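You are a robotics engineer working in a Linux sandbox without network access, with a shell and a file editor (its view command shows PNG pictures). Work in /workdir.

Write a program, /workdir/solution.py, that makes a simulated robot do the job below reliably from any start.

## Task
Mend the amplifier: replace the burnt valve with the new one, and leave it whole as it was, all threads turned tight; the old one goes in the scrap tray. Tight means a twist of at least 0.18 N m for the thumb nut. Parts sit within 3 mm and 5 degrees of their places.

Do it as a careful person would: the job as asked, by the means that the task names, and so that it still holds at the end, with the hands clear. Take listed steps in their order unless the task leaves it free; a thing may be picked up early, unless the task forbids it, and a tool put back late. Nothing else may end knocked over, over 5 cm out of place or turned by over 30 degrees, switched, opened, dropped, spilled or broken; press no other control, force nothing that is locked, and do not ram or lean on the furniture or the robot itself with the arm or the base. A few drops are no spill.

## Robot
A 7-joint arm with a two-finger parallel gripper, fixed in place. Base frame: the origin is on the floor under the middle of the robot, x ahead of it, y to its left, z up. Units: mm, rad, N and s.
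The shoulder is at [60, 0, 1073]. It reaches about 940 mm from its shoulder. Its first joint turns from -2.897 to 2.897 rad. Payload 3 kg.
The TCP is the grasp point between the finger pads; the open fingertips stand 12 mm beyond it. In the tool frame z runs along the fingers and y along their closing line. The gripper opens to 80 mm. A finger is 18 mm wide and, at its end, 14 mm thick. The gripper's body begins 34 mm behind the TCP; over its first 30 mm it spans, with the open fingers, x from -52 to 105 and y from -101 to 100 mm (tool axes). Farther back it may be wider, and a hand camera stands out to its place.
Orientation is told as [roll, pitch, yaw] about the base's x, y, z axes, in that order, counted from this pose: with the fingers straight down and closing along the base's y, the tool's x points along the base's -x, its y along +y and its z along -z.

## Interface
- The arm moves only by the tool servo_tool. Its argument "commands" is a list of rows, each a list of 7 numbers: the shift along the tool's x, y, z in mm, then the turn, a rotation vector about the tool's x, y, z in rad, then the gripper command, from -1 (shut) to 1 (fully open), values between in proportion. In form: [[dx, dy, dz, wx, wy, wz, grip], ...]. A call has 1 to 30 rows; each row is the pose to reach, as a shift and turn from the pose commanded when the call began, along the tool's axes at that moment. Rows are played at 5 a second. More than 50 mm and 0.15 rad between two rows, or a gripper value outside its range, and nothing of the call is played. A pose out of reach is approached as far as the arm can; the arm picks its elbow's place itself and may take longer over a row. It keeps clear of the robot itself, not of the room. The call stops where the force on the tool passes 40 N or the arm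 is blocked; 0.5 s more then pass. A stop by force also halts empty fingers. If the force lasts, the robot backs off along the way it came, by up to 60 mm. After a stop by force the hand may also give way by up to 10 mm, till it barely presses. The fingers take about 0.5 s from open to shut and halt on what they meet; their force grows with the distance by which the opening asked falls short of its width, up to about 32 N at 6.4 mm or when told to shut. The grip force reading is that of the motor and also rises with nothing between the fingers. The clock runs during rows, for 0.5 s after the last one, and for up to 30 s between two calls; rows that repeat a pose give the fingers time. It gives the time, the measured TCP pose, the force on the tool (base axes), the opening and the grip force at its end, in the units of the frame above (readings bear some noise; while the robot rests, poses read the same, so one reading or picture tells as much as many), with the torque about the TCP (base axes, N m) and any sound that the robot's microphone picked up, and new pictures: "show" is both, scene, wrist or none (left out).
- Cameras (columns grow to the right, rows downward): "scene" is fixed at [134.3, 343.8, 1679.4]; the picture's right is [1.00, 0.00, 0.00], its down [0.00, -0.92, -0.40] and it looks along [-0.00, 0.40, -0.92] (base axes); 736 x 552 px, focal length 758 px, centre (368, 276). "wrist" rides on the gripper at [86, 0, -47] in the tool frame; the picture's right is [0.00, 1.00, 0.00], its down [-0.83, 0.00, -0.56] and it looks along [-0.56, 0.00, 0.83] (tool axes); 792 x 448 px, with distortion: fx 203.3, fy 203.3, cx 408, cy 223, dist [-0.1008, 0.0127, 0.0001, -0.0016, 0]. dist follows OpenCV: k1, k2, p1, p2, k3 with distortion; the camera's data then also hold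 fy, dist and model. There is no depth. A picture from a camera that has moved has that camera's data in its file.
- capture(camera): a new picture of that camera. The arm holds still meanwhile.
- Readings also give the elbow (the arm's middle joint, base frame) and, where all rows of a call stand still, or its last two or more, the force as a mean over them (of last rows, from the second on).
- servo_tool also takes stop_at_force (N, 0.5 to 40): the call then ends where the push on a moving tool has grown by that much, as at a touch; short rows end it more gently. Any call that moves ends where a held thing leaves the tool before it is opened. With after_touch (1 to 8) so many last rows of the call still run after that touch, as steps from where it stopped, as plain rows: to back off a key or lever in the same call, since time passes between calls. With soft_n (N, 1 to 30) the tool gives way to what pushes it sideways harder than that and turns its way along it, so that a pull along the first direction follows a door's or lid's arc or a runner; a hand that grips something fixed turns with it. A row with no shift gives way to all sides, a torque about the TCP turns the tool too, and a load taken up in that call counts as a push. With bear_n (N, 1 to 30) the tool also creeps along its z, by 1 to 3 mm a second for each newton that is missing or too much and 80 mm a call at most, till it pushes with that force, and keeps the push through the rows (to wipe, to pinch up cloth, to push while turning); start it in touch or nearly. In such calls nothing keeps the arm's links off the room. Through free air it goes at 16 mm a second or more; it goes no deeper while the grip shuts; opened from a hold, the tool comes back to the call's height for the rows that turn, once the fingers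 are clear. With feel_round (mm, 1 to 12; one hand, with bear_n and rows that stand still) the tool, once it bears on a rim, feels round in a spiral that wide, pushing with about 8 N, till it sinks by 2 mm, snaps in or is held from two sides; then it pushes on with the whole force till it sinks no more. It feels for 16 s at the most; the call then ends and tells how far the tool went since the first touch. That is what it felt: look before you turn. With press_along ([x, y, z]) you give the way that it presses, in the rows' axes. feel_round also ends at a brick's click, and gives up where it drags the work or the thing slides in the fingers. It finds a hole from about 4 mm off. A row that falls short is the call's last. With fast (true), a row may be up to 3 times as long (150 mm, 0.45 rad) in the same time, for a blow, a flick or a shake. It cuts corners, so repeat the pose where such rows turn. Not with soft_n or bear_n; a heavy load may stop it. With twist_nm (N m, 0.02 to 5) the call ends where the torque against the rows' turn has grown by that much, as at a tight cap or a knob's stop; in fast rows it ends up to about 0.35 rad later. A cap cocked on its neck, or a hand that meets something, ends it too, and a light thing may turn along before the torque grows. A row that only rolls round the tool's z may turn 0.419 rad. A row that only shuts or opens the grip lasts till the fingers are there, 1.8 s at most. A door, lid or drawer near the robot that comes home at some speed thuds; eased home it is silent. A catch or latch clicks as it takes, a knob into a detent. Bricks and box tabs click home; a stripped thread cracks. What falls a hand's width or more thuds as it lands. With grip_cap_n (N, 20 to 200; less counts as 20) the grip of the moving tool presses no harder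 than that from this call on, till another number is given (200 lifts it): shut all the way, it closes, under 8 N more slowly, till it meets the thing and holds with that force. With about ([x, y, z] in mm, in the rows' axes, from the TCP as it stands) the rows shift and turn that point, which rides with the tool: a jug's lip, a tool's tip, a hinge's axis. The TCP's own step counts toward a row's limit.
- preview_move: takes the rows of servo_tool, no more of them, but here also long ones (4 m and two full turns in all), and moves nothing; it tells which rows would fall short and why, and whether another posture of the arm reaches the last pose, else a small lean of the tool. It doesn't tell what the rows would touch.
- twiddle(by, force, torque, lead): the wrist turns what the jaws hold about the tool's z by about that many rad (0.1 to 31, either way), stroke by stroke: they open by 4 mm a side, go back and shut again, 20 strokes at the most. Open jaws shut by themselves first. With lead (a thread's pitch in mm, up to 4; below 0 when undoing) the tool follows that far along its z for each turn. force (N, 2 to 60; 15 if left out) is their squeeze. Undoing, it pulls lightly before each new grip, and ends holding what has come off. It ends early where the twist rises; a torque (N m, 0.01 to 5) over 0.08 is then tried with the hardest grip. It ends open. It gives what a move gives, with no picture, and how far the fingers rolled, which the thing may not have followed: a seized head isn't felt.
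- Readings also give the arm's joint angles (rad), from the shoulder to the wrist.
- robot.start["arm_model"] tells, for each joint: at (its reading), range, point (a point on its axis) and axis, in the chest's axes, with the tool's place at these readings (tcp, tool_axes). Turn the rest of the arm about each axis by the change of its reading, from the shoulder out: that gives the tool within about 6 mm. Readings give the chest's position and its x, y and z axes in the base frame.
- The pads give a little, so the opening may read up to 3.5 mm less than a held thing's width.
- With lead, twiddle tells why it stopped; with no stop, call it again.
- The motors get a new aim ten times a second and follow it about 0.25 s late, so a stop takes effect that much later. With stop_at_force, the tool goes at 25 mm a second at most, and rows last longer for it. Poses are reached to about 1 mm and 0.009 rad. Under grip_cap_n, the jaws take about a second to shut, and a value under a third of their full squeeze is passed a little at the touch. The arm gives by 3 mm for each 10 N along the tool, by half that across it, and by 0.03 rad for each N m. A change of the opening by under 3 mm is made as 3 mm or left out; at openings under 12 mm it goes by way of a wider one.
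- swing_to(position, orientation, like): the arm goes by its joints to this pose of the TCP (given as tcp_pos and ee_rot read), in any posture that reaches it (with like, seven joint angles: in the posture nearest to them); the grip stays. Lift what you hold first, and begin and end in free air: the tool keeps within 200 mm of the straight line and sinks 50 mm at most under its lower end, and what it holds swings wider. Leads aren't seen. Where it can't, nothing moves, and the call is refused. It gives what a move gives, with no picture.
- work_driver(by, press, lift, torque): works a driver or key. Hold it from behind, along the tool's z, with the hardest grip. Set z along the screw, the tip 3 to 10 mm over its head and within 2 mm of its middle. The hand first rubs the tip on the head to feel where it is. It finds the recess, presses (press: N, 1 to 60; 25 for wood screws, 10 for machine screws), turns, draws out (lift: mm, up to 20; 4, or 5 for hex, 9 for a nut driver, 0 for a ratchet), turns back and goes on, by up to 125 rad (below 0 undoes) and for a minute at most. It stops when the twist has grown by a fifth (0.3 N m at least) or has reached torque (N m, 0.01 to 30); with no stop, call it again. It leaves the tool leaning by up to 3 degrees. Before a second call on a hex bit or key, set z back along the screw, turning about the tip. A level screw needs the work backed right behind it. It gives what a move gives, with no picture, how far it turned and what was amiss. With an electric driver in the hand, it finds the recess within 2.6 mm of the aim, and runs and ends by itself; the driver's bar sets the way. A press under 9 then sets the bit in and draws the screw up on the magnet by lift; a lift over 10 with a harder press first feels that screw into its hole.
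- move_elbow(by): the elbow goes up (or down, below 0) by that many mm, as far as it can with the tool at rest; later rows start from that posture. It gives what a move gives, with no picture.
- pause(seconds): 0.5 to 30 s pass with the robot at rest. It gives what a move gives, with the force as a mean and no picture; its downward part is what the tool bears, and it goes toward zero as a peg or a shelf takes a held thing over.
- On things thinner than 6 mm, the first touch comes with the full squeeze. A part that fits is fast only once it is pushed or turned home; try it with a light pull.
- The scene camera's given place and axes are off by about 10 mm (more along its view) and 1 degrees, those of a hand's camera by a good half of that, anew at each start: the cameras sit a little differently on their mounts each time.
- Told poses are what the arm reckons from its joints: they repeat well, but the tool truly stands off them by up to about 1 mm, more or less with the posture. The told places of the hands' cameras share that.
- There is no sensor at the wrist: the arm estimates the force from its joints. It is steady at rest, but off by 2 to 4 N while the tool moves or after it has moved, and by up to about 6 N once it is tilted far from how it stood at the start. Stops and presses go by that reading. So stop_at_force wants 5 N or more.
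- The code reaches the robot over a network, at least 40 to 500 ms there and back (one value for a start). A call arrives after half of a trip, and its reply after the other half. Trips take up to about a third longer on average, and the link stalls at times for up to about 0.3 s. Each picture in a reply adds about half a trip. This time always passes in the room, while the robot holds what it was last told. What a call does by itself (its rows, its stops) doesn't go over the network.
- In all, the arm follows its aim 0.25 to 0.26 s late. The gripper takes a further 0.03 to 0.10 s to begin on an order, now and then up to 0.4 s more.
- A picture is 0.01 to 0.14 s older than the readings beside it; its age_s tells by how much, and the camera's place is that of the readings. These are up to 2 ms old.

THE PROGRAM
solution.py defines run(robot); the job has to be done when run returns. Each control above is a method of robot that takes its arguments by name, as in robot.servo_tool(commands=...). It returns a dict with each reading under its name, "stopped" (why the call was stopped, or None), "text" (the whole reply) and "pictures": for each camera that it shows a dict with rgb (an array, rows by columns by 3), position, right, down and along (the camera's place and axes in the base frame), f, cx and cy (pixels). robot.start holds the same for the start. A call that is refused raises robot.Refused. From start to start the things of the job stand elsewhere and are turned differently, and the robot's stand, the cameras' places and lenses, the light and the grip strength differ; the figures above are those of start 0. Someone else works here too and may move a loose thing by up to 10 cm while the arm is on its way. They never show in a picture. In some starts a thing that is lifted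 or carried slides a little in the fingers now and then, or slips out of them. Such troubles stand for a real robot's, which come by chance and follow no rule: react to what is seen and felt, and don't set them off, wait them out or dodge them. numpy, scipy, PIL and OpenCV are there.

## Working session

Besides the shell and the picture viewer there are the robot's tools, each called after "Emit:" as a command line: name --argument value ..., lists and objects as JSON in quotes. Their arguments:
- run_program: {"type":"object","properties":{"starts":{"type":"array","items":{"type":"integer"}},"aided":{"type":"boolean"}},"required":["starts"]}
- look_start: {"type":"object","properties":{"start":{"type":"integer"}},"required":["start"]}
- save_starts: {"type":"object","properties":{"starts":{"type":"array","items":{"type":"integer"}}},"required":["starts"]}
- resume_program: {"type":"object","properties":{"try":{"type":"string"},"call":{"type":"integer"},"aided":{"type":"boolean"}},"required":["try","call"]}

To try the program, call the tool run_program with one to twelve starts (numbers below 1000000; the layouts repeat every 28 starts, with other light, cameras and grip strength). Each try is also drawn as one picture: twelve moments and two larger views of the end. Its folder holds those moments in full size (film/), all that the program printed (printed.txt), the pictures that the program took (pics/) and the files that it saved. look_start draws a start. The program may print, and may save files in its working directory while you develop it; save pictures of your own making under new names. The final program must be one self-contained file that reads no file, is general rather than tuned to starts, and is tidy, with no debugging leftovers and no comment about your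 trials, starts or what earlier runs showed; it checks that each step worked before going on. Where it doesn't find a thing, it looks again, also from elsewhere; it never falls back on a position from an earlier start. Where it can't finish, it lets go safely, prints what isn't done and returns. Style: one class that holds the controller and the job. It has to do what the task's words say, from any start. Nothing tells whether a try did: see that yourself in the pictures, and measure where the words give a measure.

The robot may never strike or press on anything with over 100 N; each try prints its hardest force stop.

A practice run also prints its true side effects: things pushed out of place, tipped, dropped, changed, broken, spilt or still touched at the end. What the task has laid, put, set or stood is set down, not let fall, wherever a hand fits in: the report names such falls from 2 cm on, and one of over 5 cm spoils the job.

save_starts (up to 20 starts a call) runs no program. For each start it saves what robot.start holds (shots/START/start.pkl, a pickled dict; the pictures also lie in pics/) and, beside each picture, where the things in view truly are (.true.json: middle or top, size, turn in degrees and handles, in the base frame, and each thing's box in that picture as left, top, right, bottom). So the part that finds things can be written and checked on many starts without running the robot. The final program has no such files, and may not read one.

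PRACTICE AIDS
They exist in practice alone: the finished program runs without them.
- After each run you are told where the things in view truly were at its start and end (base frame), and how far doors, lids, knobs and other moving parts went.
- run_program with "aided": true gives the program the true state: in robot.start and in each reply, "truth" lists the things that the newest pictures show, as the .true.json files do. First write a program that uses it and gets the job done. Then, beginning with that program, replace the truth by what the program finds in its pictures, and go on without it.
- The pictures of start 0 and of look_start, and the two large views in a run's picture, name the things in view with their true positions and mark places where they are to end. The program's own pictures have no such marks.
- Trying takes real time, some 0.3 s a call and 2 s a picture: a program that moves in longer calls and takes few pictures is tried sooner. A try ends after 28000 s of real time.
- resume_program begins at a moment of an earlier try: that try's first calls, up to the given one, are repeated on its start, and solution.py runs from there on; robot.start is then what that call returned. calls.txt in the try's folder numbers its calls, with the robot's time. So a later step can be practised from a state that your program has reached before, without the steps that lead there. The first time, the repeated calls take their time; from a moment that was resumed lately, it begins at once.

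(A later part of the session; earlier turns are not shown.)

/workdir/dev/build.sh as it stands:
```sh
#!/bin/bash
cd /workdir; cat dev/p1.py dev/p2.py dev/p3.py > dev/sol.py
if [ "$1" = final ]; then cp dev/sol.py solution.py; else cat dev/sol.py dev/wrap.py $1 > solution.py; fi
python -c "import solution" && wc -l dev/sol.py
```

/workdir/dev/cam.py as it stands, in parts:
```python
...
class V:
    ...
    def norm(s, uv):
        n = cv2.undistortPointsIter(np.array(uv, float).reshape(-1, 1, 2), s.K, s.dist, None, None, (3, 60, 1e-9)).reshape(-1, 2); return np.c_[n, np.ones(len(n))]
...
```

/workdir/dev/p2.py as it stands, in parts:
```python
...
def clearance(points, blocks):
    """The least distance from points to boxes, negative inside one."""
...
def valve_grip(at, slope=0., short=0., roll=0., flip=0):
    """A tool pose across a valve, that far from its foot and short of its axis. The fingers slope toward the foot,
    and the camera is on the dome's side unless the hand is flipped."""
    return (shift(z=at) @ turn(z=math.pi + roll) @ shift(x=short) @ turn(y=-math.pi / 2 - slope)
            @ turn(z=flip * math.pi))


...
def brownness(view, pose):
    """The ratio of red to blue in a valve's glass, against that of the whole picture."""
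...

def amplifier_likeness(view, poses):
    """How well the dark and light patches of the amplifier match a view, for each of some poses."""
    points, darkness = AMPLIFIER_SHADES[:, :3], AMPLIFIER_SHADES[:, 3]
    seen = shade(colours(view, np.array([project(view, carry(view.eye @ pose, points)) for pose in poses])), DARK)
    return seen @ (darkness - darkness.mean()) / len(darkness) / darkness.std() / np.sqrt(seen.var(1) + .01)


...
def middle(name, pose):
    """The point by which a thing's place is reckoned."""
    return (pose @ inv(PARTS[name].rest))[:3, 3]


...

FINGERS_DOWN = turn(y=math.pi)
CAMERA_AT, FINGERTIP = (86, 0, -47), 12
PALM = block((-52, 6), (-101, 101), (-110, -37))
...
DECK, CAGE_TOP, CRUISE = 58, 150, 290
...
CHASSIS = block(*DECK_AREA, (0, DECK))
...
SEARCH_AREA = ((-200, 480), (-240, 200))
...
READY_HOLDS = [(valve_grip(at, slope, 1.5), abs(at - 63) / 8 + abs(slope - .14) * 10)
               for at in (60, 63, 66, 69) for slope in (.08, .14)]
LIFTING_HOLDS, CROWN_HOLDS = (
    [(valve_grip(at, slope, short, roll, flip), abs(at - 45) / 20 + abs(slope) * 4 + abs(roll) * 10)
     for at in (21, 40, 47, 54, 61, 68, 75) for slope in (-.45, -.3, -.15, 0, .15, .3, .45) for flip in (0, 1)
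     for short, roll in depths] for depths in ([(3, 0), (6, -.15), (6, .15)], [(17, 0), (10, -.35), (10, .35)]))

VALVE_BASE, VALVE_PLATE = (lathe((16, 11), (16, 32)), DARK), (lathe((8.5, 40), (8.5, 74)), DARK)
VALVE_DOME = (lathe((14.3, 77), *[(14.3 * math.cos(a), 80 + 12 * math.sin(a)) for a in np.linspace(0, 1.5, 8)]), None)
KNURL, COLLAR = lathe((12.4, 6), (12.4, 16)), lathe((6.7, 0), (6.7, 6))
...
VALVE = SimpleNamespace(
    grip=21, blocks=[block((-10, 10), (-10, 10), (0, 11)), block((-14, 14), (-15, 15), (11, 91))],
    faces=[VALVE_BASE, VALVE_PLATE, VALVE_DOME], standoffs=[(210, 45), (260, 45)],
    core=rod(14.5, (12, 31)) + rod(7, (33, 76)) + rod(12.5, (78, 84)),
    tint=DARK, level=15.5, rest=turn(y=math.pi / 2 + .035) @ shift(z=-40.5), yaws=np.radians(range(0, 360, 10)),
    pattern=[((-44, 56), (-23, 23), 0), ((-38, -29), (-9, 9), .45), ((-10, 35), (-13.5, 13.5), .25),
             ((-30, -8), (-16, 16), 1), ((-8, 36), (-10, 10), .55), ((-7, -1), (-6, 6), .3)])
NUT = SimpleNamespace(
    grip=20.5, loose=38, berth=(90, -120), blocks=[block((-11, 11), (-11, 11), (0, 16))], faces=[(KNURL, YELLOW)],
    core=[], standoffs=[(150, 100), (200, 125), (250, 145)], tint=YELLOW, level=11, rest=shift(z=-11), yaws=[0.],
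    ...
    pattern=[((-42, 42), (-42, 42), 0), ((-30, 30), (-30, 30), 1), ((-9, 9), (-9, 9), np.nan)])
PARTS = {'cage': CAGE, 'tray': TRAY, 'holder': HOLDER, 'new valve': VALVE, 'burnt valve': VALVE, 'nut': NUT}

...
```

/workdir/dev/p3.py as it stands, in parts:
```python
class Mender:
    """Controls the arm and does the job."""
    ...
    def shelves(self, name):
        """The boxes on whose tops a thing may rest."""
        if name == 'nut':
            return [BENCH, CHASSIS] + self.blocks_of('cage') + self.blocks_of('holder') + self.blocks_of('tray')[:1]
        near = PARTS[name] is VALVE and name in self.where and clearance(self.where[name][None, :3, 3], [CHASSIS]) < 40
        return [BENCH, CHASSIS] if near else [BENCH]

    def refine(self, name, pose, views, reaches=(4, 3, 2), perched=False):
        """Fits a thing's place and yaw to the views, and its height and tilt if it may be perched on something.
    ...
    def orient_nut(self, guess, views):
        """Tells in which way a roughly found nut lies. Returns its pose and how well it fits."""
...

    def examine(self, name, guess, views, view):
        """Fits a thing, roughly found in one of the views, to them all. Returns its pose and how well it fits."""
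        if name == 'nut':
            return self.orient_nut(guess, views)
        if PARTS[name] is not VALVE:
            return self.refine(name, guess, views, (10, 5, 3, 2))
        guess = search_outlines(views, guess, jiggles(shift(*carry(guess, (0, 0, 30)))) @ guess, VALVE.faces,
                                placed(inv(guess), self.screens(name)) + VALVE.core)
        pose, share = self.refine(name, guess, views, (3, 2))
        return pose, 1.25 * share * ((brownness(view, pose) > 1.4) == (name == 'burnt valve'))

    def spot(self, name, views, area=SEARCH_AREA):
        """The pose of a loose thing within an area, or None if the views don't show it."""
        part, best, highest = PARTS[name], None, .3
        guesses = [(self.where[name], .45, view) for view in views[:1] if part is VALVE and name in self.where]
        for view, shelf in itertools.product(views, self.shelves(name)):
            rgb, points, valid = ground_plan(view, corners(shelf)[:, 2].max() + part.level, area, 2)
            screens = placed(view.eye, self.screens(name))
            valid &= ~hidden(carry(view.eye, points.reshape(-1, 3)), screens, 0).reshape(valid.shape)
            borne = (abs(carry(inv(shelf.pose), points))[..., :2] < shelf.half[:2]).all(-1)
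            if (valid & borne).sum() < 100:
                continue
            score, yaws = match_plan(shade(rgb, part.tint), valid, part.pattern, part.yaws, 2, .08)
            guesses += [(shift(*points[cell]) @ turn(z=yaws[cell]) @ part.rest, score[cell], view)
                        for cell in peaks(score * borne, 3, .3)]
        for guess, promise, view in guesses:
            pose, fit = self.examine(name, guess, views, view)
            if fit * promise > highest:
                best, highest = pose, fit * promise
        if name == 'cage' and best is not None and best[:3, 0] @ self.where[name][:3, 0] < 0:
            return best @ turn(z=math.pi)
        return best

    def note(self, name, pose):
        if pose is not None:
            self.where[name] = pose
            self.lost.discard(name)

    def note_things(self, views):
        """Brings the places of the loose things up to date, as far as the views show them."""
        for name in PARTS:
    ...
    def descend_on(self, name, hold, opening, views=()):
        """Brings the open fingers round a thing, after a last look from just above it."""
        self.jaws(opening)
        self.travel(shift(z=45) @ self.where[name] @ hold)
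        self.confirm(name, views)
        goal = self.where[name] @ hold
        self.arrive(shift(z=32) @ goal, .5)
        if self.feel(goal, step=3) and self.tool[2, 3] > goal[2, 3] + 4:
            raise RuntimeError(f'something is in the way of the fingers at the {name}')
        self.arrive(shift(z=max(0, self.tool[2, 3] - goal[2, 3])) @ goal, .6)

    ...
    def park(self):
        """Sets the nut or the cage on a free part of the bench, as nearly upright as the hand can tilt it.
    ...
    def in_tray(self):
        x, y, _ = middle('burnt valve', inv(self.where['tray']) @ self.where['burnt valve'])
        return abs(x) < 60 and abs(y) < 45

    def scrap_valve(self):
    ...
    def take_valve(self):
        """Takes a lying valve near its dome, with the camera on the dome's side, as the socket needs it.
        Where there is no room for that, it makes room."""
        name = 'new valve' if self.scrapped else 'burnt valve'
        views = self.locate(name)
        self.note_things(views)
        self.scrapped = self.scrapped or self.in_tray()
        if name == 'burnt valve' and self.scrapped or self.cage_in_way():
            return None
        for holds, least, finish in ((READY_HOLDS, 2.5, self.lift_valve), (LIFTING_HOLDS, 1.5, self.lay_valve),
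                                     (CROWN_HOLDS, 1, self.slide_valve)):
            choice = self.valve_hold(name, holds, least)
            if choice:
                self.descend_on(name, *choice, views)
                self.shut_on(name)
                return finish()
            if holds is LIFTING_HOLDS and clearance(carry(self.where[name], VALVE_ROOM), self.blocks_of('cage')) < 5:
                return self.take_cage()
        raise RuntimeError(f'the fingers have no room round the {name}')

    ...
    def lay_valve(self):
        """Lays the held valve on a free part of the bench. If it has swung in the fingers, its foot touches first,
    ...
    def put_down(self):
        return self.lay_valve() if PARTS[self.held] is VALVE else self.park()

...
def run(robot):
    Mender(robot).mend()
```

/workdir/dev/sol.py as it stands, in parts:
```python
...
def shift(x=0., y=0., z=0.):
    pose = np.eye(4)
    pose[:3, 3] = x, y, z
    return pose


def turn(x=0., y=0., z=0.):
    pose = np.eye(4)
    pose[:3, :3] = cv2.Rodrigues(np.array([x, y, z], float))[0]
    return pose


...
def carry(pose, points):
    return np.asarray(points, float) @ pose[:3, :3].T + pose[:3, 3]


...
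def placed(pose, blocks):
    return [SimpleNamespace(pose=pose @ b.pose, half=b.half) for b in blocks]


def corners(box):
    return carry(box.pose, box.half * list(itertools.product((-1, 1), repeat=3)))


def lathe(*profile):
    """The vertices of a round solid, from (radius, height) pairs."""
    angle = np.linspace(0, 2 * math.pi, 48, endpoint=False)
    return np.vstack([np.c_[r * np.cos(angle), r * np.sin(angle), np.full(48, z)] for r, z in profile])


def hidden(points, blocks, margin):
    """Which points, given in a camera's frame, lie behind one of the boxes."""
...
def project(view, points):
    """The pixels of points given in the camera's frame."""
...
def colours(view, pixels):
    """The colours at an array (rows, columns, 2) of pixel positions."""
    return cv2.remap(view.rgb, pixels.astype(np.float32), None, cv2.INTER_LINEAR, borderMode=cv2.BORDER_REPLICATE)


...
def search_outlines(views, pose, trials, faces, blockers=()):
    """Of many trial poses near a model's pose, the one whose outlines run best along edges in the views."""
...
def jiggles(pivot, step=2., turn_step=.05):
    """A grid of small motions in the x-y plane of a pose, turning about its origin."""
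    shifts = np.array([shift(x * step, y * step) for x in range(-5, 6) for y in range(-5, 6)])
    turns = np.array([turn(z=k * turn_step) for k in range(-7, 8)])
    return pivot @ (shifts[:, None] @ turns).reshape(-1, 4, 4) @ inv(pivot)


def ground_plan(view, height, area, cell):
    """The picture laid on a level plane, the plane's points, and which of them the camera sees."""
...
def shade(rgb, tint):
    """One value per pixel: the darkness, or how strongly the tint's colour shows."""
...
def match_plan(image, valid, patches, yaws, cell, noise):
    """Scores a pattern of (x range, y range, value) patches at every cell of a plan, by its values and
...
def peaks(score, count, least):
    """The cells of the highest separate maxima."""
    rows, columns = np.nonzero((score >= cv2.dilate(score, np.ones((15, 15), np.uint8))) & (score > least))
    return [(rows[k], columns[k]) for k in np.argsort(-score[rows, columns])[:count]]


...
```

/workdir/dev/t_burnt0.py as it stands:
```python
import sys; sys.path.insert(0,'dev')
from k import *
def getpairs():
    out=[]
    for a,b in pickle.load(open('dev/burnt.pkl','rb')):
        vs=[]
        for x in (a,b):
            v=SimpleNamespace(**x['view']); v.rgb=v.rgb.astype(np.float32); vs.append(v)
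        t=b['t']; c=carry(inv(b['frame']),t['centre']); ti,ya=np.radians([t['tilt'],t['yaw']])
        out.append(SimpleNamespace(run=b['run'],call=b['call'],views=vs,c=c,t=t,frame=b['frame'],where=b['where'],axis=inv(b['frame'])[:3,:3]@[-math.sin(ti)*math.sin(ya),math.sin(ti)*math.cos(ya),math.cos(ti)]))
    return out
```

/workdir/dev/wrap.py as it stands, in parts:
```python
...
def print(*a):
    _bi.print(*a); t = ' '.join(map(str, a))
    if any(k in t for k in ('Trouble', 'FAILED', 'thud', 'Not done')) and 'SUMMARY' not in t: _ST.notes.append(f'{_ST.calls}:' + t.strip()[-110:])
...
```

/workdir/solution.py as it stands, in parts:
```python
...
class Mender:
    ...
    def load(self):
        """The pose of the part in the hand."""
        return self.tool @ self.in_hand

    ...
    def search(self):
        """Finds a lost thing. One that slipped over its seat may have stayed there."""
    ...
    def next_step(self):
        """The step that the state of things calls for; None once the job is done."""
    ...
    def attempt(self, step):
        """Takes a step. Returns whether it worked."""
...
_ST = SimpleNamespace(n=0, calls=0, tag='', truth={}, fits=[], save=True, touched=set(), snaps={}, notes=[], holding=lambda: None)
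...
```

```bash
cd /workdir; cp dev/p2.py dev/old/p2_069.py; cp dev/p3.py dev/old/p3_069.py; python - <<'E'
s=open('dev/p2.py').read()
s=s.replace('''def amplifier_likeness(view, poses):''','''def tone_likeness(view, rgb, tone):
    """How near colours come to a tone: a brightness, a redness and a yellowness against the whole picture's."""
    red, green, blue = np.log((rgb + 10) / (np.median(view.rgb[::4, ::4], (0, 1)) + 10)).transpose(2, 0, 1)
    return np.exp(-.5 * norm((np.stack([green, red - green, green - blue], 2) - tone) / (.4, .12, .25), axis=2) ** 2)


def burnt_likeness(view, poses):
    """How well the burnt valve's black base, brown glass and white dome show in a view, for each of some poses."""
    foot, along = ((view.eye @ poses)[:, None, :3, k] for k in (3, 2))
    across, score = np.cross(along, foot), 1
    across /= norm(across, axis=2, keepdims=True)
    for heights, tone in (((14, 19), BLACK), ((30, 42, 56, 70), BROWN), ((80, 85), WHITE)):
        z, side = np.array(list(itertools.product(heights, (-9, 0, 9)))).T[..., None]
        points = foot + z * along + side * across + np.sqrt(13 ** 2 - side ** 2) * np.cross(along, across)
        rgb = colours(view, project(view, points.reshape(-1, 3)).reshape(len(poses), -1, 2))
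        score = score * tone_likeness(view, rgb, tone).mean(1)
    return np.cbrt(score)


def burnt_valve_matches(views, area):
    """The likeliest poses of the burnt valve, lying, leaning or standing on bench or deck, each with its promise."""
    matches, solid = [], np.vstack([lathe((9, 0)), VALVE_BASE[0], VALVE_DOME[0]])
    for floor, tilt in itertools.product((0, DECK), (0, 45, 60, 75, 92, 110, 125, 140)):
        rest, brown = turn(y=math.radians(tilt)) @ shift(z=-48), 0
        for view in views:
            rgb, points, valid = ground_plan(view, floor - carry(rest, solid)[:, 2].min(), area, 4)
            brown += cv2.blur(tone_likeness(view, rgb, BROWN) * valid, (5, 5))
        brown *= (abs(carry(inv(CHASSIS.pose), points)) < CHASSIS.half)[..., :2].all(2) == (floor == DECK)
        places = np.array([shift(*point) for point in points.reshape(-1, 3)[np.argsort(-brown.ravel())[:200]]])
        poses = (places[:, None] @ [turn(z=yaw) @ rest for yaw in (VALVE.yaws if tilt else [0])]).reshape(-1, 4, 4)
        score = np.mean([burnt_likeness(view, poses) for view in views], 0)
        matches.append((poses[score.argmax()], score.max() * (1 if tilt in (0, 92) else .85), views[0]))
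    return sorted(matches, key=lambda match: -match[1])[:4]


def amplifier_likeness(view, poses):''')
s=s.replace('''FINGERS_DOWN = turn(y=math.pi)
''','''BLACK, BROWN, WHITE = (-1.05, .03, -.03), (-.9, .35, .3), (.3, 0, -.03)
FINGERS_DOWN = turn(y=math.pi)
''')
s=s.replace('''NUT = SimpleNamespace(
''','''BURNT_VALVE = SimpleNamespace(**{**vars(VALVE), 'faces': [(lathe((16, 11), (16, 32), (14.3, 77)), None), VALVE_DOME]})
NUT = SimpleNamespace(
''')
s=s.replace("""'new valve': VALVE, 'burnt valve': VALVE, 'nut': NUT}""","""'new valve': VALVE, 'burnt valve': BURNT_VALVE, 'nut': NUT}""")
s=s.replace('''
VALVE_BASE, VALVE_PLATE =''','''STANDING_HOLDS = [(turn(z=yaw) @ valve_grip(68, .45), 0) for yaw in np.radians(range(0, 360, 15))]

VALVE_BASE, VALVE_PLATE =''')
open('dev/p2.py','w').write(s)

s=open('dev/p3.py').read()
old=s[s.index("    def examine(self"):s.index("    def note(self")]
new='''    def examine(self, name, guess, views, view):
        """Fits a thing, roughly found in one of the views, to them all. Returns its pose and how well it fits."""
        if name == 'nut':
            return self.orient_nut(guess, views)
        if name == 'burnt valve':
            return self.refine(name, guess, views, (5, 3, 2), perched=True)
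        if name != 'new valve':
            return self.refine(name, guess, views, (10, 5, 3, 2))
        guess = search_outlines(views, guess, jiggles(shift(*carry(guess, (0, 0, 30)))) @ guess, VALVE.faces,
                                placed(inv(guess), self.screens(name)) + VALVE.core)
        pose, share = self.refine(name, guess, views, (3, 2))
        return pose, 1.25 * share * (brownness(view, pose) < 1.4)

    def matches(self, name, views, area):
        """Yields rough poses of a thing, each with its promise and the view that shows it."""
        part = PARTS[name]
        if name == 'burnt valve':
            yield from burnt_valve_matches(views, area)
            return
        if name == 'new valve' and name not in self.lost:
            yield self.where[name], .45, views[0]
        for view, shelf in itertools.product(views, self.shelves(name)):
            rgb, points, valid = ground_plan(view, corners(shelf)[:, 2].max() + part.level, area, 2)
            screens = placed(view.eye, self.screens(name))
            valid &= ~hidden(carry(view.eye, points.reshape(-1, 3)), screens, 0).reshape(valid.shape)
            borne = (abs(carry(inv(shelf.pose), points))[..., :2] < shelf.half[:2]).all(-1)
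            if (valid & borne).sum() >= 100:
                score, yaws = match_plan(shade(rgb, part.tint), valid, part.pattern, part.yaws, 2, .08)
                for cell in peaks(score * borne, 3, .3):
                    yield shift(*points[cell]) @ turn(z=yaws[cell]) @ part.rest, score[cell], view

    def spot(self, name, views, area=SEARCH_AREA):
        """The pose of a loose thing within an area, or None if the views don't show it."""
        best, highest = None, .3
        for guess, promise, view in self.matches(name, views, area) if views else []:
            pose, fit = self.examine(name, guess, views, view)
            if fit * promise > highest:
                best, highest = pose, fit * promise
        if name == 'cage' and best is not None and best[:3, 0] @ self.where[name][:3, 0] < 0:
            return best @ turn(z=math.pi)
        return best

'''
s=s.replace(old,new)
s=s.replace("""        near = PARTS[name] is VALVE and name in self.where and clearance(self.where[name][None, :3, 3], [CHASSIS]) < 40
""","""        near = name == 'new valve' and name in self.where and clearance(self.where[name][None, :3, 3], [CHASSIS]) < 40
""")
s=s.replace("return self.lay_valve() if PARTS[self.held] is VALVE else self.park()","return self.lay_valve() if 'valve' in self.held else self.park()")
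s=s.replace("""        x, y, _ = middle('burnt valve', inv(self.where['tray']) @ self.where['burnt valve'])
        return abs(x) < 60 and abs(y) < 45
""","""        x, y, z = middle('burnt valve', inv(self.where['tray']) @ self.where['burnt valve'])
        return abs(x) < 60 and abs(y) < 45 and z < 27
""")
s=s.replace("""                goal = self.where[name] @ hold
                gap = min(clearance(carry(goal, points), blocks), opening / 2 - 14)
                if gap > least:
""","""                goal = self.where[name] @ hold
                gap = min(clearance(carry(goal, points), blocks), opening / 2 - 14)
                if gap > least and carry(goal, points)[:, 2].min() > -1:
""")
s=s.replace("""        for holds, least, finish in ((READY_HOLDS, 2.5, self.lift_valve), (LIFTING_HOLDS, 1.5, self.lay_valve),
                                     (CROWN_HOLDS, 1, self.slide_valve)):
""","""        first = STANDING_HOLDS if self.where[name][2, 2] > .9 else READY_HOLDS
        for holds, least, finish in ((first, 2.5, self.lift_valve), (LIFTING_HOLDS, 1.5, self.lay_valve),
                                     (CROWN_HOLDS, 1, self.slide_valve)):
""")
open('dev/p3.py','w').write(s)
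E
grep -n "is VALVE\|is not VALVE" dev/p*.py; dev/build.sh
cat > dev/t_burnt.py <<'E'
import sys; sys.path.insert(0,'dev')
from t_burnt0 import *
m=Mender.__new__(Mender); m.lost=set()
for p in getpairs():
    if p.t['tilt']==0 and norm(p.c[:2]-(36,0))<8 and not ('cage' in p.where and p.where['cage'][2,3]>50): continue
    tag='COVERED' if p.t['tilt']==0 and norm(p.c[:2]-(36,0))<8 else ''
    m.where=p.where; q=m.spot('burnt valve',p.views)
    if q is None: print(p.run[9:],p.call,p.t['tilt'],tag,'None',flush=True); continue
    e=norm(carry(q,(0,0,45.5))-p.c)
    print(p.run[9:],p.call,p.t['tilt'],tag,f"err {e:.1f} {np.degrees(np.arccos(min(1,abs(q[:3,2]@p.axis)))):.0f}",'BAD' if e>8 else '',flush=True)
E
timeout 560 python dev/t_burnt.py > /tmp/o.txt; grep -v "COVERED None" /tmp/o.txt | paste - - - -; grep -c "COVERED None" /tmp/o.txt
```

```text
1626 dev/sol.py
80 220 92  None	81 128 92  err 5.6 2 	82 135 92  err 4.4 8 	83 224 92  None
85 235 92  None	86 230 92  None	89 220 92  None	91 201 92  None
93 124 92  err 2.0 2 	96 120 92  None	97 235 92  None	100 112 92  err 4.3 2 
100 114 92  err 2.1 2 	100 116 92  err 1.4 1 	100 118 92  err 5.1 3 	100 122 92  err 2.0 2 
100 124 92  None	100 127 92  None	100 130 92  None	101 144 122  None
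101 146 122  None	101 152 122  err 1.8 88 	101 154 122  None	102 115 92  err 0.6 6 
102 117 92  err 1.2 4 	102 121 92  err 0.9 3 	102 125 92  err 0.9 6 	102 127 92  err 0.3 4 
102 129 92  err 0.5 3 	102 137 92  err 3.2 3 	102 162 92  err 1.1 3 	103 114 0  err 2.1 1 
103 118 0  err 2.1 1 	103 124 0  err 3.7 2 	103 126 0  None	103 129 0  None
103 132 0  None	103 134 0  None	103 139 0  None	104 144 92  err 1.7 2 
104 146 92  err 1.5 2 	104 148 92  err 0.8 2 	104 150 92  None	104 154 92  err 1.6 3 
104 156 92  err 1.2 3 	105 115 92  err 17.8 39 BAD	105 117 92  err 0.7 11 	105 119 92  err 0.7 11 
105 124 92  None	106 114 92  err 1.6 5 	106 116 92  err 3.3 3 	106 120 92  err 2.0 3 
106 122 92  err 1.8 2 	106 125 92  err 0.7 3 	106 127 92  err 1.6 4 	106 129 92  None
106 131 92  None	98 118 92  err 4.9 5 	98 137 92  err 4.9 3 	98 163 92  err 0.9 5 
98 165 92  err 3.4 4 	98 208 92  None	98 247 92  None	99 121 92  err 8.9 15 BAD
99 123 92  err 8.5 14 BAD	99 127 92  err 3.6 8 	99 129 92  None	99 132 92  None
99 135 92  err 1.1 1 	99 137 92  err 0.6 1 	99 142 92  err 0.8 1 	16 137 92  err 3.0 8 
56 142 92  err 8.0 7 	73 120 92  None	74 206 92  None	75 125 92  err 3.4 0 
77 148 92  err 4.2 3 	78 220 92  None	79 130 92  err 1.5 1 	
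18
```

```bash
cd /workdir; sed -i 's/score.max() \* (1 if tilt in (0, 92) else .85)/score.max() * (1.15 if tilt in (0, 92) else 1)/' dev/p2.py
cat > dev/resume2.py <<'E'
"usage: resume2.py file RUN:CALL ... -> solution.py that restores the snapshot whose time fits and runs go(m)"
import sys,pickle,glob,base64,subprocess,re
snaps={}
for a in sys.argv[2:]:
    run,n=a.split(':'); n=int(n); d=glob.glob(f'runs/{run}*')[0]; S=pickle.load(open(d+'/snaps.pkl','rb'))
    t=float(re.search(rf'^{n} t(\d+) >',open(d+'/printed.txt').read(),re.M).group(1)); snaps[t]=(n,base64.b64encode(S[n])); print(a,t)
extra=f'''
import base64 as _b
_SNAPS={snaps!r}
{open(sys.argv[1]).read()}
def run(robot):
    n,snap=_SNAPS[min(_SNAPS,key=lambda t:abs(t-robot.start['time']))]; print('RESUME',n,robot.start['time'])
    st=_pk.loads(_b.b64decode(snap)); t0=_time.process_time()
    class R:
        start=dict(robot.start,arm_model=st['arm'],**{{'chest position':st['chest'][:3,3],'chest axes':st['chest'][:3,:3].T}}); Refused=robot.Refused
        def __getattr__(s,n): return getattr(robot,n)
    m=Mender(R()); vars(m).update(st); _ST.calls=n
    try: go(m)
    except Exception: print('FAILED', _tb.format_exc())
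    print('END calls', _ST.calls, 'time', m.reply['time']); m.finish(); print('SUMMARY', _ST.notes, m.scrapped)
'''
open('/tmp/extra.py','w').write(extra); subprocess.run(['dev/build.sh','/tmp/extra.py'])
E
cat > /tmp/go.py <<'E'
def go(m):
    m.attempt(m.recover)
    for _ in range(8):
        if m.scrapped: break
        if not m.attempt(m.next_step()): m.attempt(m.recover)
E
python dev/resume2.py /tmp/go.py 069_start99:113 069_start106:107 069_start103:107 069_start101:137 069_start104:138; for s in 99 106 103 101 104; do grep -c . runs/069_start$s/calls.txt; done; sed -n 110,115p runs/069_start99/calls.txt | cut -c1-150
```

```text
1626 dev/sol.py
069_start99:113 413.0
069_start106:107 398.0
069_start103:107 382.0
069_start101:137 544.0
069_start104:138 448.0
411
406
384
404
439
110 409.5 s servo_tool
111 410.8 s servo_tool
112 412.1 s servo_tool
113 413.3 s servo_tool
114 414.8 s servo_tool
115 417.0 s servo_tool
```

Emit:
resume_program --try "069_start103" --call 107 --aided true

```text
start 103: the program ran to its end; ended at 1298 s after 337 calls; force stops 0; side effects: va burnt was dropped, not set down; picture: runs/070_start103/film.png
truly, at the start (base frame, mm): valve cage middle [139.0, 648.0, 844.0], turned -45.0 degrees; rectifier middle [113.0, 673.0, 828.0], turned -45.0 degrees; new valve middle [302.0, 329.0, 755.0], turned 164.0 degrees; thumb nut middle [139.0, 648.0, 898.0], turned -45.0 degrees; burnt valve middle [164.0, 622.0, 833.0], turned -45.0 degrees; scrap top [352.0, 501.0, 744.0], turned -45.0 degrees; amplifier chassis middle [163.0, 672.0, 821.0], turned -45.0 degrees
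truly, at the end (base frame, mm): valve cage middle [-31.0, 655.0, 786.0], turned -134.0 degrees; rectifier middle [113.0, 673.0, 828.0], turned -45.0 degrees; new valve middle [302.0, 329.0, 755.0], turned 164.0 degrees; thumb nut middle [103.0, 514.0, 748.0], turned 135.0 degrees; burnt valve middle [192.0, 593.0, 843.0], turned -57.0 degrees; scrap top [352.0, 501.0, 744.0], turned -45.0 degrees; valve holder middle [269.0, 372.0, 749.0], turned -19.0 degrees; scrap tray middle [352.0, 501.0, 755.0], turned -45.0 degrees; machine head middle [393.0, 214.0, 764.0], turned -53.0 degrees; machine head middle [445.0, 162.0, 764.0], turned -40.0 degrees; amplifier chassis middle [163.0, 672.0, 821.0], turned -45.0 degrees; machine head middle [490.0, 116.0, 764.0], turned -49.0 degrees
 366 spot burnt valve None
   370 spot burnt valve [76.6,-0.3,59.4] err [-0.6,0.1,1.9] tilt 0 vs 0.6
   374 spot burnt valve None
   376 spot burnt valve [75.8,0.1,59.6] err [-0.7,0.2,2.1] tilt 0 vs 1.2
   380 spot burnt valve None
   382 spot burnt valve [75.8,0.3,59.2] err [-0.8,0.5,1.7] tilt 0 vs 1.0
   386 spot burnt valve None
   388 spot burnt valve [77.4,-0.1,59.2] err [0.0,0.4,1.7] tilt 0 vs 0.6
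   392 spot burnt valve None
   394 spot burnt valve None
   396 spot burnt valve None
Trouble: the burnt valve was not found.
396 t1168 > recover []
398 t1173 > survey []
   403 spot cage [-125.6,-114.6,-0.4] err [-1.0,-0.2,-0.4] tilt 0 vs 0.0
   403 spot tray [255.5,46.8,0.2] err [0.2,-0.3,0.2] tilt None vs 0.0
   403 spot holder [287.6,-102.8,0.5] err [-0.0,0.1,0.5] tilt 0 vs 0.0
   403 spot new valve [324.7,-66.8,17.0] err [-1.0,0.5,0.4] tilt 92 vs 92.0
   403 spot burnt valve [76.4,-0.3,59.6] err [-0.7,0.2,2.1] tilt 0 vs 0.5
   403 spot nut [63.5,-121.0,3.6] err [-1.6,-0.9,1.9] tilt 0 vs 37.2
403 t1184 > take_valve []
403 t1184 > locate ['burnt valve']
   407 spot burnt valve None
   411 spot burnt valve [76.6,0.1,59.7] err [-0.6,0.5,2.2] tilt 0 vs 0.6
   415 spot burnt valve None
   417 spot burnt valve [76.0,0.4,59.9] err [-0.5,0.3,2.4] tilt 0 vs 1.3
   421 spot burnt valve None
   423 spot burnt valve [76.1,0.7,59.3] err [-0.5,0.8,1.7] tilt 0 vs 1.1
   427 spot burnt valve None
   429 spot burnt valve [78.2,0.3,59.3] err [0.6,0.7,1.8] tilt 0 vs 0.9
   433 spot burnt valve None
   435 spot burnt valve None
   437 spot burnt valve None
Trouble: the burnt valve was not found.
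437 t1282 > recover []
439 t1288 > survey []
   444 spot cage [-125.4,-114.3,-0.3] err [-0.8,0.1,-0.3] tilt 0 vs 0.0
   444 spot tray [255.8,46.8,0.2] err [0.5,-0.3,0.2] tilt None vs 0.0
   444 spot holder [287.9,-102.6,0.5] err [0.3,0.2,0.5] tilt 0 vs 0.0
   444 spot new valve [325.0,-66.8,17.0] err [-0.7,0.5,0.4] tilt 92 vs 92.0
   444 spot burnt valve [76.9,-0.1,59.5] err [-0.4,0.4,2.0] tilt 0 vs 0.5
   444 spot nut [63.6,-120.4,3.5] err [-1.4,-0.5,1.9] tilt 0 vs 37.2
END calls 444 time 1297.8
SUMMARY ['145:Trouble: the burnt valve was not found.', '190:Trouble: the burnt valve was not found.', '231:Trouble: the burnt valve was not found.', '273:Trouble: the burnt valve was not found.', '314:Trouble: the burnt valve was not found.', '355:Trouble: the burnt valve was not found.', '396:Trouble: the burnt valve was not found.', '437:Trouble: the burnt valve was not found.'] False
```

Emit:
resume_program --try "069_start101" --call 137 --aided true

```text
start 101: the program ran to its end; ended at 680 s after 38 calls; force stops 0; side effects: va burnt was dropped, not set down; picture: runs/071_start101/film.png
truly, at the start (base frame, mm): valve cage middle [310.0, -556.0, 844.0], turned 180.0 degrees; rectifier middle [346.0, -556.0, 828.0], turned -180.0 degrees; new valve middle [89.0, -559.0, 755.0], turned 133.0 degrees; thumb nut middle [310.0, -556.0, 898.0], turned -180.0 degrees; burnt valve middle [274.0, -556.0, 833.0], turned -180.0 degrees; scrap top [232.0, -432.0, 744.0], turned -2.0 degrees; scrap tray middle [232.0, -432.0, 755.0], turned -2.0 degrees
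truly, at the end (base frame, mm): valve cage middle [-45.0, -480.0, 786.0], turned 90.0 degrees; rectifier middle [346.0, -555.0, 828.0], turned -180.0 degrees; new valve middle [89.0, -559.0, 755.0], turned 133.0 degrees; thumb nut middle [15.0, -441.0, 748.0], turned -138.0 degrees; burnt valve middle [243.0, -435.0, 759.0], turned 73.0 degrees; scrap top [232.0, -432.0, 744.0], turned -2.0 degrees; scrap tray middle [232.0, -432.0, 755.0], turned -2.0 degrees; valve holder middle [90.0, -458.0, 749.0], turned 180.0 degrees; amplifier chassis middle [310.0, -590.0, 821.0], turned -180.0 degrees; machine head middle [-177.0, -429.0, 764.0], turned 172.0 degrees; leaflet middle [184.0, -877.0, 873.0], turned 173.0 degrees
RESUME 137 544.5
137 t544 > recover []
139 t547 > survey []
   144 spot cage None
   144 spot tray [77.3,-124.1,0.8] err [-0.9,-0.9,0.5] tilt None vs 0.0
   144 spot holder [219.7,-98.5,0.3] err [-0.6,-1.1,0.0] tilt 0 vs 0.0
   144 spot new valve [253.0,35.6,16.9] err [-0.0,-0.6,0.0] tilt 92 vs 92.0
   144 spot burnt valve [33.4,-191.1,59.8] err [-0.8,-0.1,0.8] tilt 122 vs 121.4
   144 spot nut [300.3,-114.2,3.5] err [0.3,-0.7,1.6] tilt 0 vs 37.2
144 t554 > take_valve []
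144 t554 > locate ['burnt valve']
   149 spot burnt valve [33.5,-190.6,57.7] err [-0.8,0.1,-1.8] tilt 122 vs 122.1
   149 spot cage None
   149 spot tray [77.8,-124.8,1.1] err [-0.4,-1.5,0.8] tilt None vs 0.0
   149 spot holder [221.1,-98.6,-0.1] err [0.9,-1.2,-0.4] tilt 0 vs 0.0
   149 spot new valve [253.9,35.2,16.8] err [0.4,-0.5,-0.1] tilt 92 vs 92.0
   149 spot burnt valve [33.8,-190.0,57.8] err [-1.0,0.0,-2.7] tilt 122 vs 123.8
   149 spot nut [295.6,-116.1,-0.0] err [0.4,-1.6,-0.3] tilt 0 vs 0.0
   153 confirm burnt valve share 0.51 err [0.1,-1.4,-1.8] tilt 122 vs 123.8
   155 feel False at [33.0,-170.4,51.7] goal [33.1,-170.7,52.1] F [1.5, -0.7, 1.1]
156 t621 > lay_valve []
Trouble: there is no room for the burnt valve.
156 t621 > recover []
   158 measure_load burnt valve share 0.61 moved [0.3,0.0,-1.2] [0.0,1.6,0.0] w 30.6 err [0.5,-1.3,-0.0] tilt 122 vs 122.1
158 t628 > survey []
   163 spot cage [354.9,-76.3,0.4] err [-0.3,-0.8,0.1] tilt 0 vs 0.0
   163 spot tray [77.5,-124.2,0.7] err [-0.7,-1.0,0.4] tilt None vs 0.0
   163 spot holder [219.7,-98.6,0.2] err [-0.5,-1.2,-0.1] tilt 0 vs 0.0
   163 spot new valve [255.8,35.2,16.8] err [1.0,0.8,-0.1] tilt 92 vs 92.0
   163 spot nut [300.3,-114.1,3.5] err [0.4,-0.8,1.5] tilt 0 vs 37.2
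163 t639 > scrap_valve []
   164 measure_load burnt valve share 0.68 moved [-0.2,0.0,0.3] [0.0,0.1,0.0] w 30.6 err [-0.1,-0.5,-0.5] tilt 114 vs 113.7
   169 confirm tray share 0.89 err [-0.5,-0.4,1.1] tilt None vs 0.0
   170 feel False at [88.9,-132.3,38.0] goal [89.1,-132.6,37.7] F [1.6, 0.0, 1.7]
   172 feel True at [89.0,-132.4,24.5] goal [89.1,-132.6,13.7] F [-1.4, 0.0, 1.9]
   173 let_go tool [89.0,-132.4,24.5]
   175 confirm tray share 0.91 err [-0.6,-0.4,1.3] tilt None vs 0.0
END calls 175 time 679.7
SUMMARY ['156:Trouble: there is no room for the burnt valve.'] True
```

Emit:
resume_program --try "069_start104" --call 138 --aided true

```text
start 104: the program ran to its end; ended at 964 s after 88 calls; force stops 0; side effects: va burnt was dropped, not set down; picture: runs/072_start104/film.png
truly, at the start (base frame, mm): valve cage middle [386.0, 612.0, 844.0], turned -45.0 degrees; rectifier middle [361.0, 638.0, 828.0], turned -45.0 degrees; new valve middle [422.0, 350.0, 755.0], turned 141.0 degrees; thumb nut middle [386.0, 612.0, 898.0], turned -45.0 degrees; burnt valve middle [412.0, 587.0, 833.0], turned -45.0 degrees; scrap top [600.0, 465.0, 744.0], turned -45.0 degrees
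truly, at the end (base frame, mm): valve cage middle [231.0, 577.0, 786.0], turned -45.0 degrees; rectifier middle [361.0, 638.0, 828.0], turned -45.0 degrees; new valve middle [422.0, 350.0, 755.0], turned 141.0 degrees; thumb nut middle [329.0, 478.0, 748.0], turned -46.0 degrees; burnt valve middle [499.0, 493.0, 755.0], turned 142.0 degrees; scrap top [600.0, 465.0, 744.0], turned -45.0 degrees; scrap tray middle [600.0, 465.0, 755.0], turned -45.0 degrees; valve holder middle [498.0, 298.0, 749.0], turned -77.0 degrees; machine head middle [641.0, 178.0, 764.0], turned -53.0 degrees; machine head middle [692.0, 127.0, 764.0], turned -40.0 degrees; amplifier chassis middle [410.0, 637.0, 821.0], turned -45.0 degrees; leaflet middle [731.0, 706.0, 873.0], turned -55.0 degrees; machine head middle [738.0, 81.0, 764.0], turned -49.0 degrees
e vs 0.0
   210 spot holder [301.6,-143.4,-0.1] err [-0.2,-0.5,0.1] tilt 0 vs 0.0
   210 spot new valve [223.1,-203.9,16.9] err [-0.9,-0.3,0.5] tilt 92 vs 92.0
   210 spot burnt valve [166.0,42.2,19.0] err [1.5,1.2,0.4] tilt 92 vs 94.8
   210 spot nut [54.1,-134.8,-0.0] err [-0.9,0.3,0.2] tilt 0 vs 0.0
Trouble: the fingers have no room round the burnt valve.
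210 t864 > recover []
212 t895 > survey []
   216 spot cage [-85.5,-134.7,-0.2] err [-1.2,-0.4,0.0] tilt 0 vs 0.0
   216 spot tray [255.9,47.1,0.2] err [0.0,-0.2,0.4] tilt None vs 0.0
   216 spot holder [301.7,-143.4,0.2] err [-0.1,-0.5,0.4] tilt 0 vs 0.0
   216 spot new valve [223.6,-203.6,17.0] err [-0.6,-0.1,0.6] tilt 92 vs 92.0
   216 spot burnt valve [162.9,40.9,35.9] err [0.6,0.9,11.1] tilt 92 vs 102.7
   216 spot nut [54.5,-134.8,0.0] err [-0.5,0.2,0.2] tilt 0 vs 0.0
216 t900 > take_valve []
216 t900 > locate ['burnt valve']
   220 spot burnt valve [161.4,41.8,16.2] err [-0.2,0.8,-1.0] tilt 92 vs 93.0
   220 spot cage [-86.1,-135.1,-0.3] err [-1.8,-0.8,-0.1] tilt 0 vs 0.0
   220 spot tray [255.4,47.1,0.3] err [-0.5,-0.2,0.5] tilt None vs 0.0
   220 spot holder [301.8,-143.5,-0.1] err [0.0,-0.6,0.1] tilt 0 vs 0.0
   220 spot new valve [223.3,-204.0,16.9] err [-0.7,-0.4,0.5] tilt 92 vs 92.0
   220 spot burnt valve [164.3,42.0,17.7] err [0.8,0.9,-0.1] tilt 92 vs 93.8
   220 spot nut [54.2,-135.0,-0.0] err [-0.8,0.1,0.2] tilt 0 vs 0.0
Trouble: the fingers have no room round the burnt valve.
220 t928 > recover []
222 t959 > survey []
   226 spot cage [-85.4,-134.5,-0.1] err [-1.1,-0.2,0.1] tilt 0 vs 0.0
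   226 spot tray [256.1,47.5,0.2] err [0.2,0.2,0.4] tilt None vs 0.0
   226 spot holder [301.8,-143.2,0.1] err [0.0,-0.2,0.3] tilt 0 vs 0.0
   226 spot new valve [223.8,-203.5,16.9] err [-0.6,-0.1,0.5] tilt 92 vs 92.0
   226 spot burnt valve [157.5,41.5,22.9] err [-1.6,0.8,4.3] tilt 92 vs 94.8
   226 spot nut [54.5,-134.7,0.0] err [-0.5,0.4,0.2] tilt 0 vs 0.0
END calls 226 time 964.0
SUMMARY ['148:Trouble: the fingers have no room round the burnt valve.', '158:Trouble: the fingers have no room round the burnt valve.', '170:Trouble: the fingers have no room round the burnt valve.', '180:Trouble: the fingers have no room round the burnt valve.', '190:Trouble: the fingers have no room round the burnt valve.', '200:Trouble: the fingers have no room round the burnt valve.', '210:Trouble: the fingers have no room round the burnt valve.', '220:Trouble: the fingers have no room round the burnt valve.'] False
```

Emit:
resume_program --try "069_start99" --call 113 --aided true

```text
start 99: the program ran to its end; ended at 917 s after 119 calls; force stops 0; side effects: none; picture: runs/073_start99/film.png
truly, at the start (base frame, mm): valve cage middle [139.0, 577.0, 844.0], turned -45.0 degrees; rectifier middle [113.0, 602.0, 828.0], turned -45.0 degrees; new valve middle [34.0, 539.0, 755.0], turned -118.0 degrees; thumb nut middle [139.0, 577.0, 898.0], turned -45.0 degrees; burnt valve middle [164.0, 552.0, 833.0], turned -45.0 degrees; scrap top [352.0, 430.0, 744.0], turned -45.0 degrees; scrap tray middle [352.0, 430.0, 755.0], turned -45.0 degrees; valve holder middle [225.0, 352.0, 749.0], turned -45.0 degrees; leaflet middle [414.0, 679.0, 873.0], turned -44.0 degrees; machine head middle [393.0, 143.0, 764.0], turned -53.0 degrees; machine head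 middle [445.0, 91.0, 764.0], turned -40.0 degrees
truly, at the end (base frame, mm): valve cage middle [337.0, 246.0, 786.0], turned -134.0 degrees; rectifier middle [113.0, 602.0, 828.0], turned -45.0 degrees; new valve middle [34.0, 539.0, 755.0], turned -118.0 degrees; burnt valve middle [178.0, 583.0, 813.0], turned -63.0 degrees; scrap top [352.0, 430.0, 744.0], turned -45.0 degrees; amplifier chassis middle [163.0, 601.0, 821.0], turned -45.0 degrees; leaflet middle [414.0, 679.0, 873.0], turned -44.0 degrees; scrap tray middle [352.0, 430.0, 755.0], turned -45.0 degrees; valve holder middle [225.0, 352.0, 749.0], turned -45.0 degrees
err [0.5,0.3,0.6] tilt None vs 0.0
   208 spot holder [220.0,-98.4,-0.1] err [-0.6,-0.2,0.4] tilt 0 vs 0.0
   208 spot new valve [-93.1,-105.6,16.7] err [-1.1,-0.4,0.6] tilt 92 vs 92.0
   208 spot burnt valve [7.7,-6.0,71.4] err [-2.0,1.9,-1.5] tilt 92 vs 90.5
   208 spot nut [95.8,-135.4,0.0] err [-0.2,-0.8,0.5] tilt 0 vs 0.0
208 t781 > take_valve []
208 t781 > locate ['burnt valve']
   212 spot burnt valve [12.2,-8.5,70.3] err [-0.8,0.5,-1.4] tilt 92 vs 89.0
   212 spot cage None
   212 spot tray [255.6,46.1,0.1] err [0.1,-0.7,0.6] tilt None vs 0.0
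   212 spot holder [219.5,-101.6,-0.1] err [-1.1,-3.4,0.4] tilt 0 vs 0.0
   212 spot new valve [-91.7,-107.3,16.9] err [-0.2,1.2,0.8] tilt 92 vs 92.0
   212 spot burnt valve [12.2,-8.5,71.1] err [-0.7,0.5,-0.9] tilt 92 vs 89.4
   212 spot nut [95.8,-141.1,3.5] err [-0.8,-1.6,2.4] tilt 0 vs 37.2
Trouble: the fingers have no room round the burnt valve.
212 t810 > recover []
214 t838 > survey []
   218 spot cage [375.4,-94.2,-0.5] err [0.7,-0.0,0.0] tilt 0 vs 0.0
   218 spot tray [256.0,47.2,0.1] err [0.6,0.4,0.6] tilt None vs 0.0
   218 spot holder [220.0,-98.3,-0.1] err [-0.6,-0.2,0.4] tilt 0 vs 0.0
   218 spot new valve [-92.7,-105.7,16.8] err [-0.8,-0.3,0.7] tilt 92 vs 92.0
   218 spot burnt valve [12.5,-8.5,74.2] err [-0.3,0.4,0.0] tilt 92 vs 92.1
   218 spot nut [96.3,-141.8,3.5] err [0.1,-2.2,2.4] tilt 0 vs 37.2
218 t844 > take_valve []
218 t844 > locate ['burnt valve']
   222 spot burnt valve [12.3,-9.1,73.5] err [-0.6,-0.1,0.2] tilt 92 vs 91.0
   222 spot cage None
   222 spot tray [255.4,45.9,0.1] err [-0.1,-0.9,0.6] tilt None vs 0.0
   222 spot holder [219.5,-101.5,-0.1] err [-1.0,-3.4,0.4] tilt 0 vs 0.0
   222 spot new valve [-91.6,-107.8,16.9] err [-0.2,1.1,0.8] tilt 92 vs 92.0
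   222 spot burnt valve [12.3,-9.1,73.3] err [-0.6,-0.1,0.1] tilt 92 vs 90.8
   222 spot nut [95.6,-135.5,-0.0] err [-0.5,-0.8,0.5] tilt 0 vs 0.0
   226 confirm burnt valve share 0.61 err [-0.5,-0.2,0.2] tilt 92 vs 90.8
   228 feel False at [31.6,48.7,82.2] goal [31.7,48.9,82.4] F [2.7, -0.9, 2.8]
229 t912 > slide_valve []
   230 feel False at [29.2,46.3,82.2] goal [29.5,46.5,82.2] F [1.7, -0.9, 1.3]
   231 let_go tool [29.2,46.3,82.2]
END calls 232 time 916.9
SUMMARY ['125:Trouble: the fingers have no room round the burnt valve.', '192:Trouble: the fingers have no room round the burnt valve.', '202:Trouble: the fingers have no room round the burnt valve.', '212:Trouble: the fingers have no room round the burnt valve.'] False
```

Emit:
resume_program --try "069_start106" --call 107 --aided true

```text
start 106: the program ran to its end; ended at 943 s after 135 calls; force stops 0; side effects: none; picture: runs/074_start106/film.png
truly, at the start (base frame, mm): valve cage middle [506.0, 260.0, 844.0], turned -90.0 degrees; rectifier middle [506.0, 296.0, 828.0], turned -90.0 degrees; new valve middle [356.0, 12.0, 755.0], turned 113.0 degrees; thumb nut middle [506.0, 260.0, 898.0], turned -90.0 degrees; burnt valve middle [506.0, 224.0, 833.0], turned -90.0 degrees; scrap top [553.0, 5.0, 744.0], turned -90.0 degrees; amplifier chassis middle [541.0, 260.0, 821.0], turned -90.0 degrees
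truly, at the end (base frame, mm): valve cage middle [371.0, 345.0, 786.0], turned -90.0 degrees; rectifier middle [506.0, 296.0, 828.0], turned -90.0 degrees; new valve middle [356.0, 12.0, 755.0], turned 113.0 degrees; thumb nut middle [370.0, 165.0, 748.0], turned -135.0 degrees; burnt valve middle [399.0, 97.0, 755.0], turned -90.0 degrees; scrap top [553.0, 5.0, 744.0], turned -90.0 degrees; valve holder middle [421.0, -30.0, 749.0], turned -118.0 degrees; scrap tray middle [553.0, 5.0, 755.0], turned -90.0 degrees; amplifier chassis middle [540.0, 260.0, 821.0], turned -90.0 degrees; machine head middle [379.0, -227.0, 764.0], turned -98.0 degrees; leaflet middle [801.0, 106.0, 873.0], turned -96.0 degrees
urnt valve share 0.63 err [0.2,0.2,1.3] tilt 91 vs 91.8
   193 feel False at [60.7,22.4,83.6] goal [61.0,22.5,82.9] F [0.1, 0.9, 0.8]
194 t783 > slide_valve []
   195 feel False at [110.4,20.4,83.2] goal [110.8,22.2,83.4] F [-8.1, 1.9, 1.9]
   196 let_go tool [110.4,20.4,83.2]
197 t792 > take_valve []
197 t792 > locate ['burnt valve']
   203 spot burnt valve [103.1,-32.9,72.8] err [0.1,0.9,-0.7] tilt 92 vs 91.8
   203 spot cage [-86.1,-134.8,-0.1] err [-1.2,0.3,0.9] tilt 0 vs 0.0
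   203 spot tray [256.7,46.6,0.1] err [1.3,0.4,1.1] tilt None vs 0.0
   203 spot holder [290.4,-85.0,-0.2] err [0.3,0.9,0.8] tilt 0 vs 0.0
   203 spot new valve [232.2,-106.8,16.9] err [-1.7,0.8,1.3] tilt 92 vs 92.0
   203 spot burnt valve [108.2,-33.4,72.5] err [2.5,0.5,-0.2] tilt 92 vs 90.9
   203 spot nut [94.9,-135.4,-0.0] err [-0.1,1.0,1.0] tilt 0 vs 0.0
   207 confirm burnt valve share 0.62 err [0.0,0.8,0.2] tilt 92 vs 90.9
   209 feel False at [105.3,-11.6,78.1] goal [105.5,-12.1,78.5] F [-0.6, 0.1, 0.4]
211 t845 > lay_valve []
   217 feel False at [165.7,-85.7,34.0] goal [165.0,-85.9,33.6] F [-1.4, 1.5, -0.6]
   219 feel True at [165.1,-85.2,20.2] goal [165.0,-85.9,9.6] F [1.1, 0.4, 0.2]
   220 let_go tool [165.1,-85.6,20.1]
221 t872 > take_valve []
221 t872 > locate ['burnt valve']
   226 spot burnt valve [169.6,-63.6,15.7] err [-0.3,0.6,-0.0] tilt 92 vs 92.2
   226 spot cage [-86.5,-134.7,-0.1] err [-1.6,0.4,0.9] tilt 0 vs 0.0
   226 spot tray [255.3,47.7,-0.1] err [-0.1,1.5,0.9] tilt None vs 0.0
   226 spot holder [290.7,-85.6,-0.3] err [0.5,0.3,0.7] tilt 0 vs 0.0
   226 spot new valve [231.5,-108.1,16.7] err [0.1,0.4,1.1] tilt 92 vs 92.0
   226 spot burnt valve [169.6,-63.6,15.6] err [-0.2,0.6,-0.1] tilt 92 vs 92.1
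   226 spot nut [92.9,-135.4,16.1] err [-2.2,1.1,1.1] tilt 0 vs 180.0
   229 confirm burnt valve share 0.73 err [-0.2,0.8,0.5] tilt 92 vs 92.1
   233 feel False at [168.7,-103.8,21.6] goal [169.0,-103.5,20.7] F [-1.1, -0.1, 0.4]
   MOVED burnt valve 233 [397.  91. 755.] -> 234 [401.  91. 755.] -91.0 92
234 t925 > lay_valve []
   238 feel False at [165.0,-104.9,34.7] goal [165.0,-105.2,34.5] F [-0.8, 0.6, 0.0]
   240 feel True at [165.1,-105.3,21.9] goal [165.0,-105.2,10.5] F [-3.0, 1.6, 0.5]
   241 let_go tool [165.1,-105.3,21.7]
END calls 242 time 942.8
SUMMARY ['138:Trouble: the fingers have no room round the burnt valve.', '148:Trouble: the fingers have no room round the burnt valve.', '158:Trouble: the fingers have no room round the burnt valve.'] False
```

```bash
cd /workdir; python - <<'E'
s=open('dev/p3.py').read()
s=s.replace("""        if name == 'burnt valve':
            yield from burnt_valve_matches(views, area)
            return
        if name == 'new valve' and name not in self.lost:
            yield self.where[name], .45, views[0]
""","""        if 'valve' in name and name not in self.lost:
            yield self.where[name], .45, views[0]
        if name == 'burnt valve':
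            yield from burnt_valve_matches(views, area)
            return
""")
s=s.replace("""        for holds, least, finish in ((first, 2.5, self.lift_valve), (LIFTING_HOLDS, 1.5, self.lay_valve),
                                     (CROWN_HOLDS, 1, self.slide_valve)):
""","""        for holds, least, finish in ((first, 2.5, self.lift_valve),
                                     (LIFTING_HOLDS, 1.5, self.lay_valve if self.scrapped else self.lift_valve),
                                     (CROWN_HOLDS, 1, self.slide_valve)):
""")
open('dev/p3.py','w').write(s)
s=open('dev/p2.py').read()
s=s.replace("""BURNT_VALVE = SimpleNamespace(**{**vars(VALVE), 'faces': [(lathe((16, 11), (16, 32), (14.3, 77)), None), VALVE_DOME]})
""","""BURNT_VALVE = SimpleNamespace(**dict(
    vars(VALVE), faces=[(lathe((16, 11), (16, 32), (14.3, 77)), None), VALVE_DOME], standoffs=[(200, 100), (250, 100)]))
""")
open('dev/p2.py','w').write(s)
E
python dev/resume2.py /tmp/go.py 069_start106:107 069_start103:107; grep -n "t[0-9]* >" runs/065_start87/printed.txt | sed -n 1,16p
```

```text
1628 dev/sol.py
069_start106:107 398.0
069_start103:107 382.0
1:0 t0 > find_amplifier []
6:22 t42 > plan_side []
7:22 t42 > unscrew_nut []
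20:44 t247 > park []
24:53 t268 > take_cage []
28:71 t290 > park []
31:77 t299 > recover []
32:78 t302 > survey []
37:86 t311 > park []
40:89 t331 > search []
41:89 t331 > locate ['cage']
51:111 t376 > recover []
52:113 t380 > survey []
58:118 t390 > search []
59:118 t390 > locate ['cage']
68:138 t453 > recover []
```

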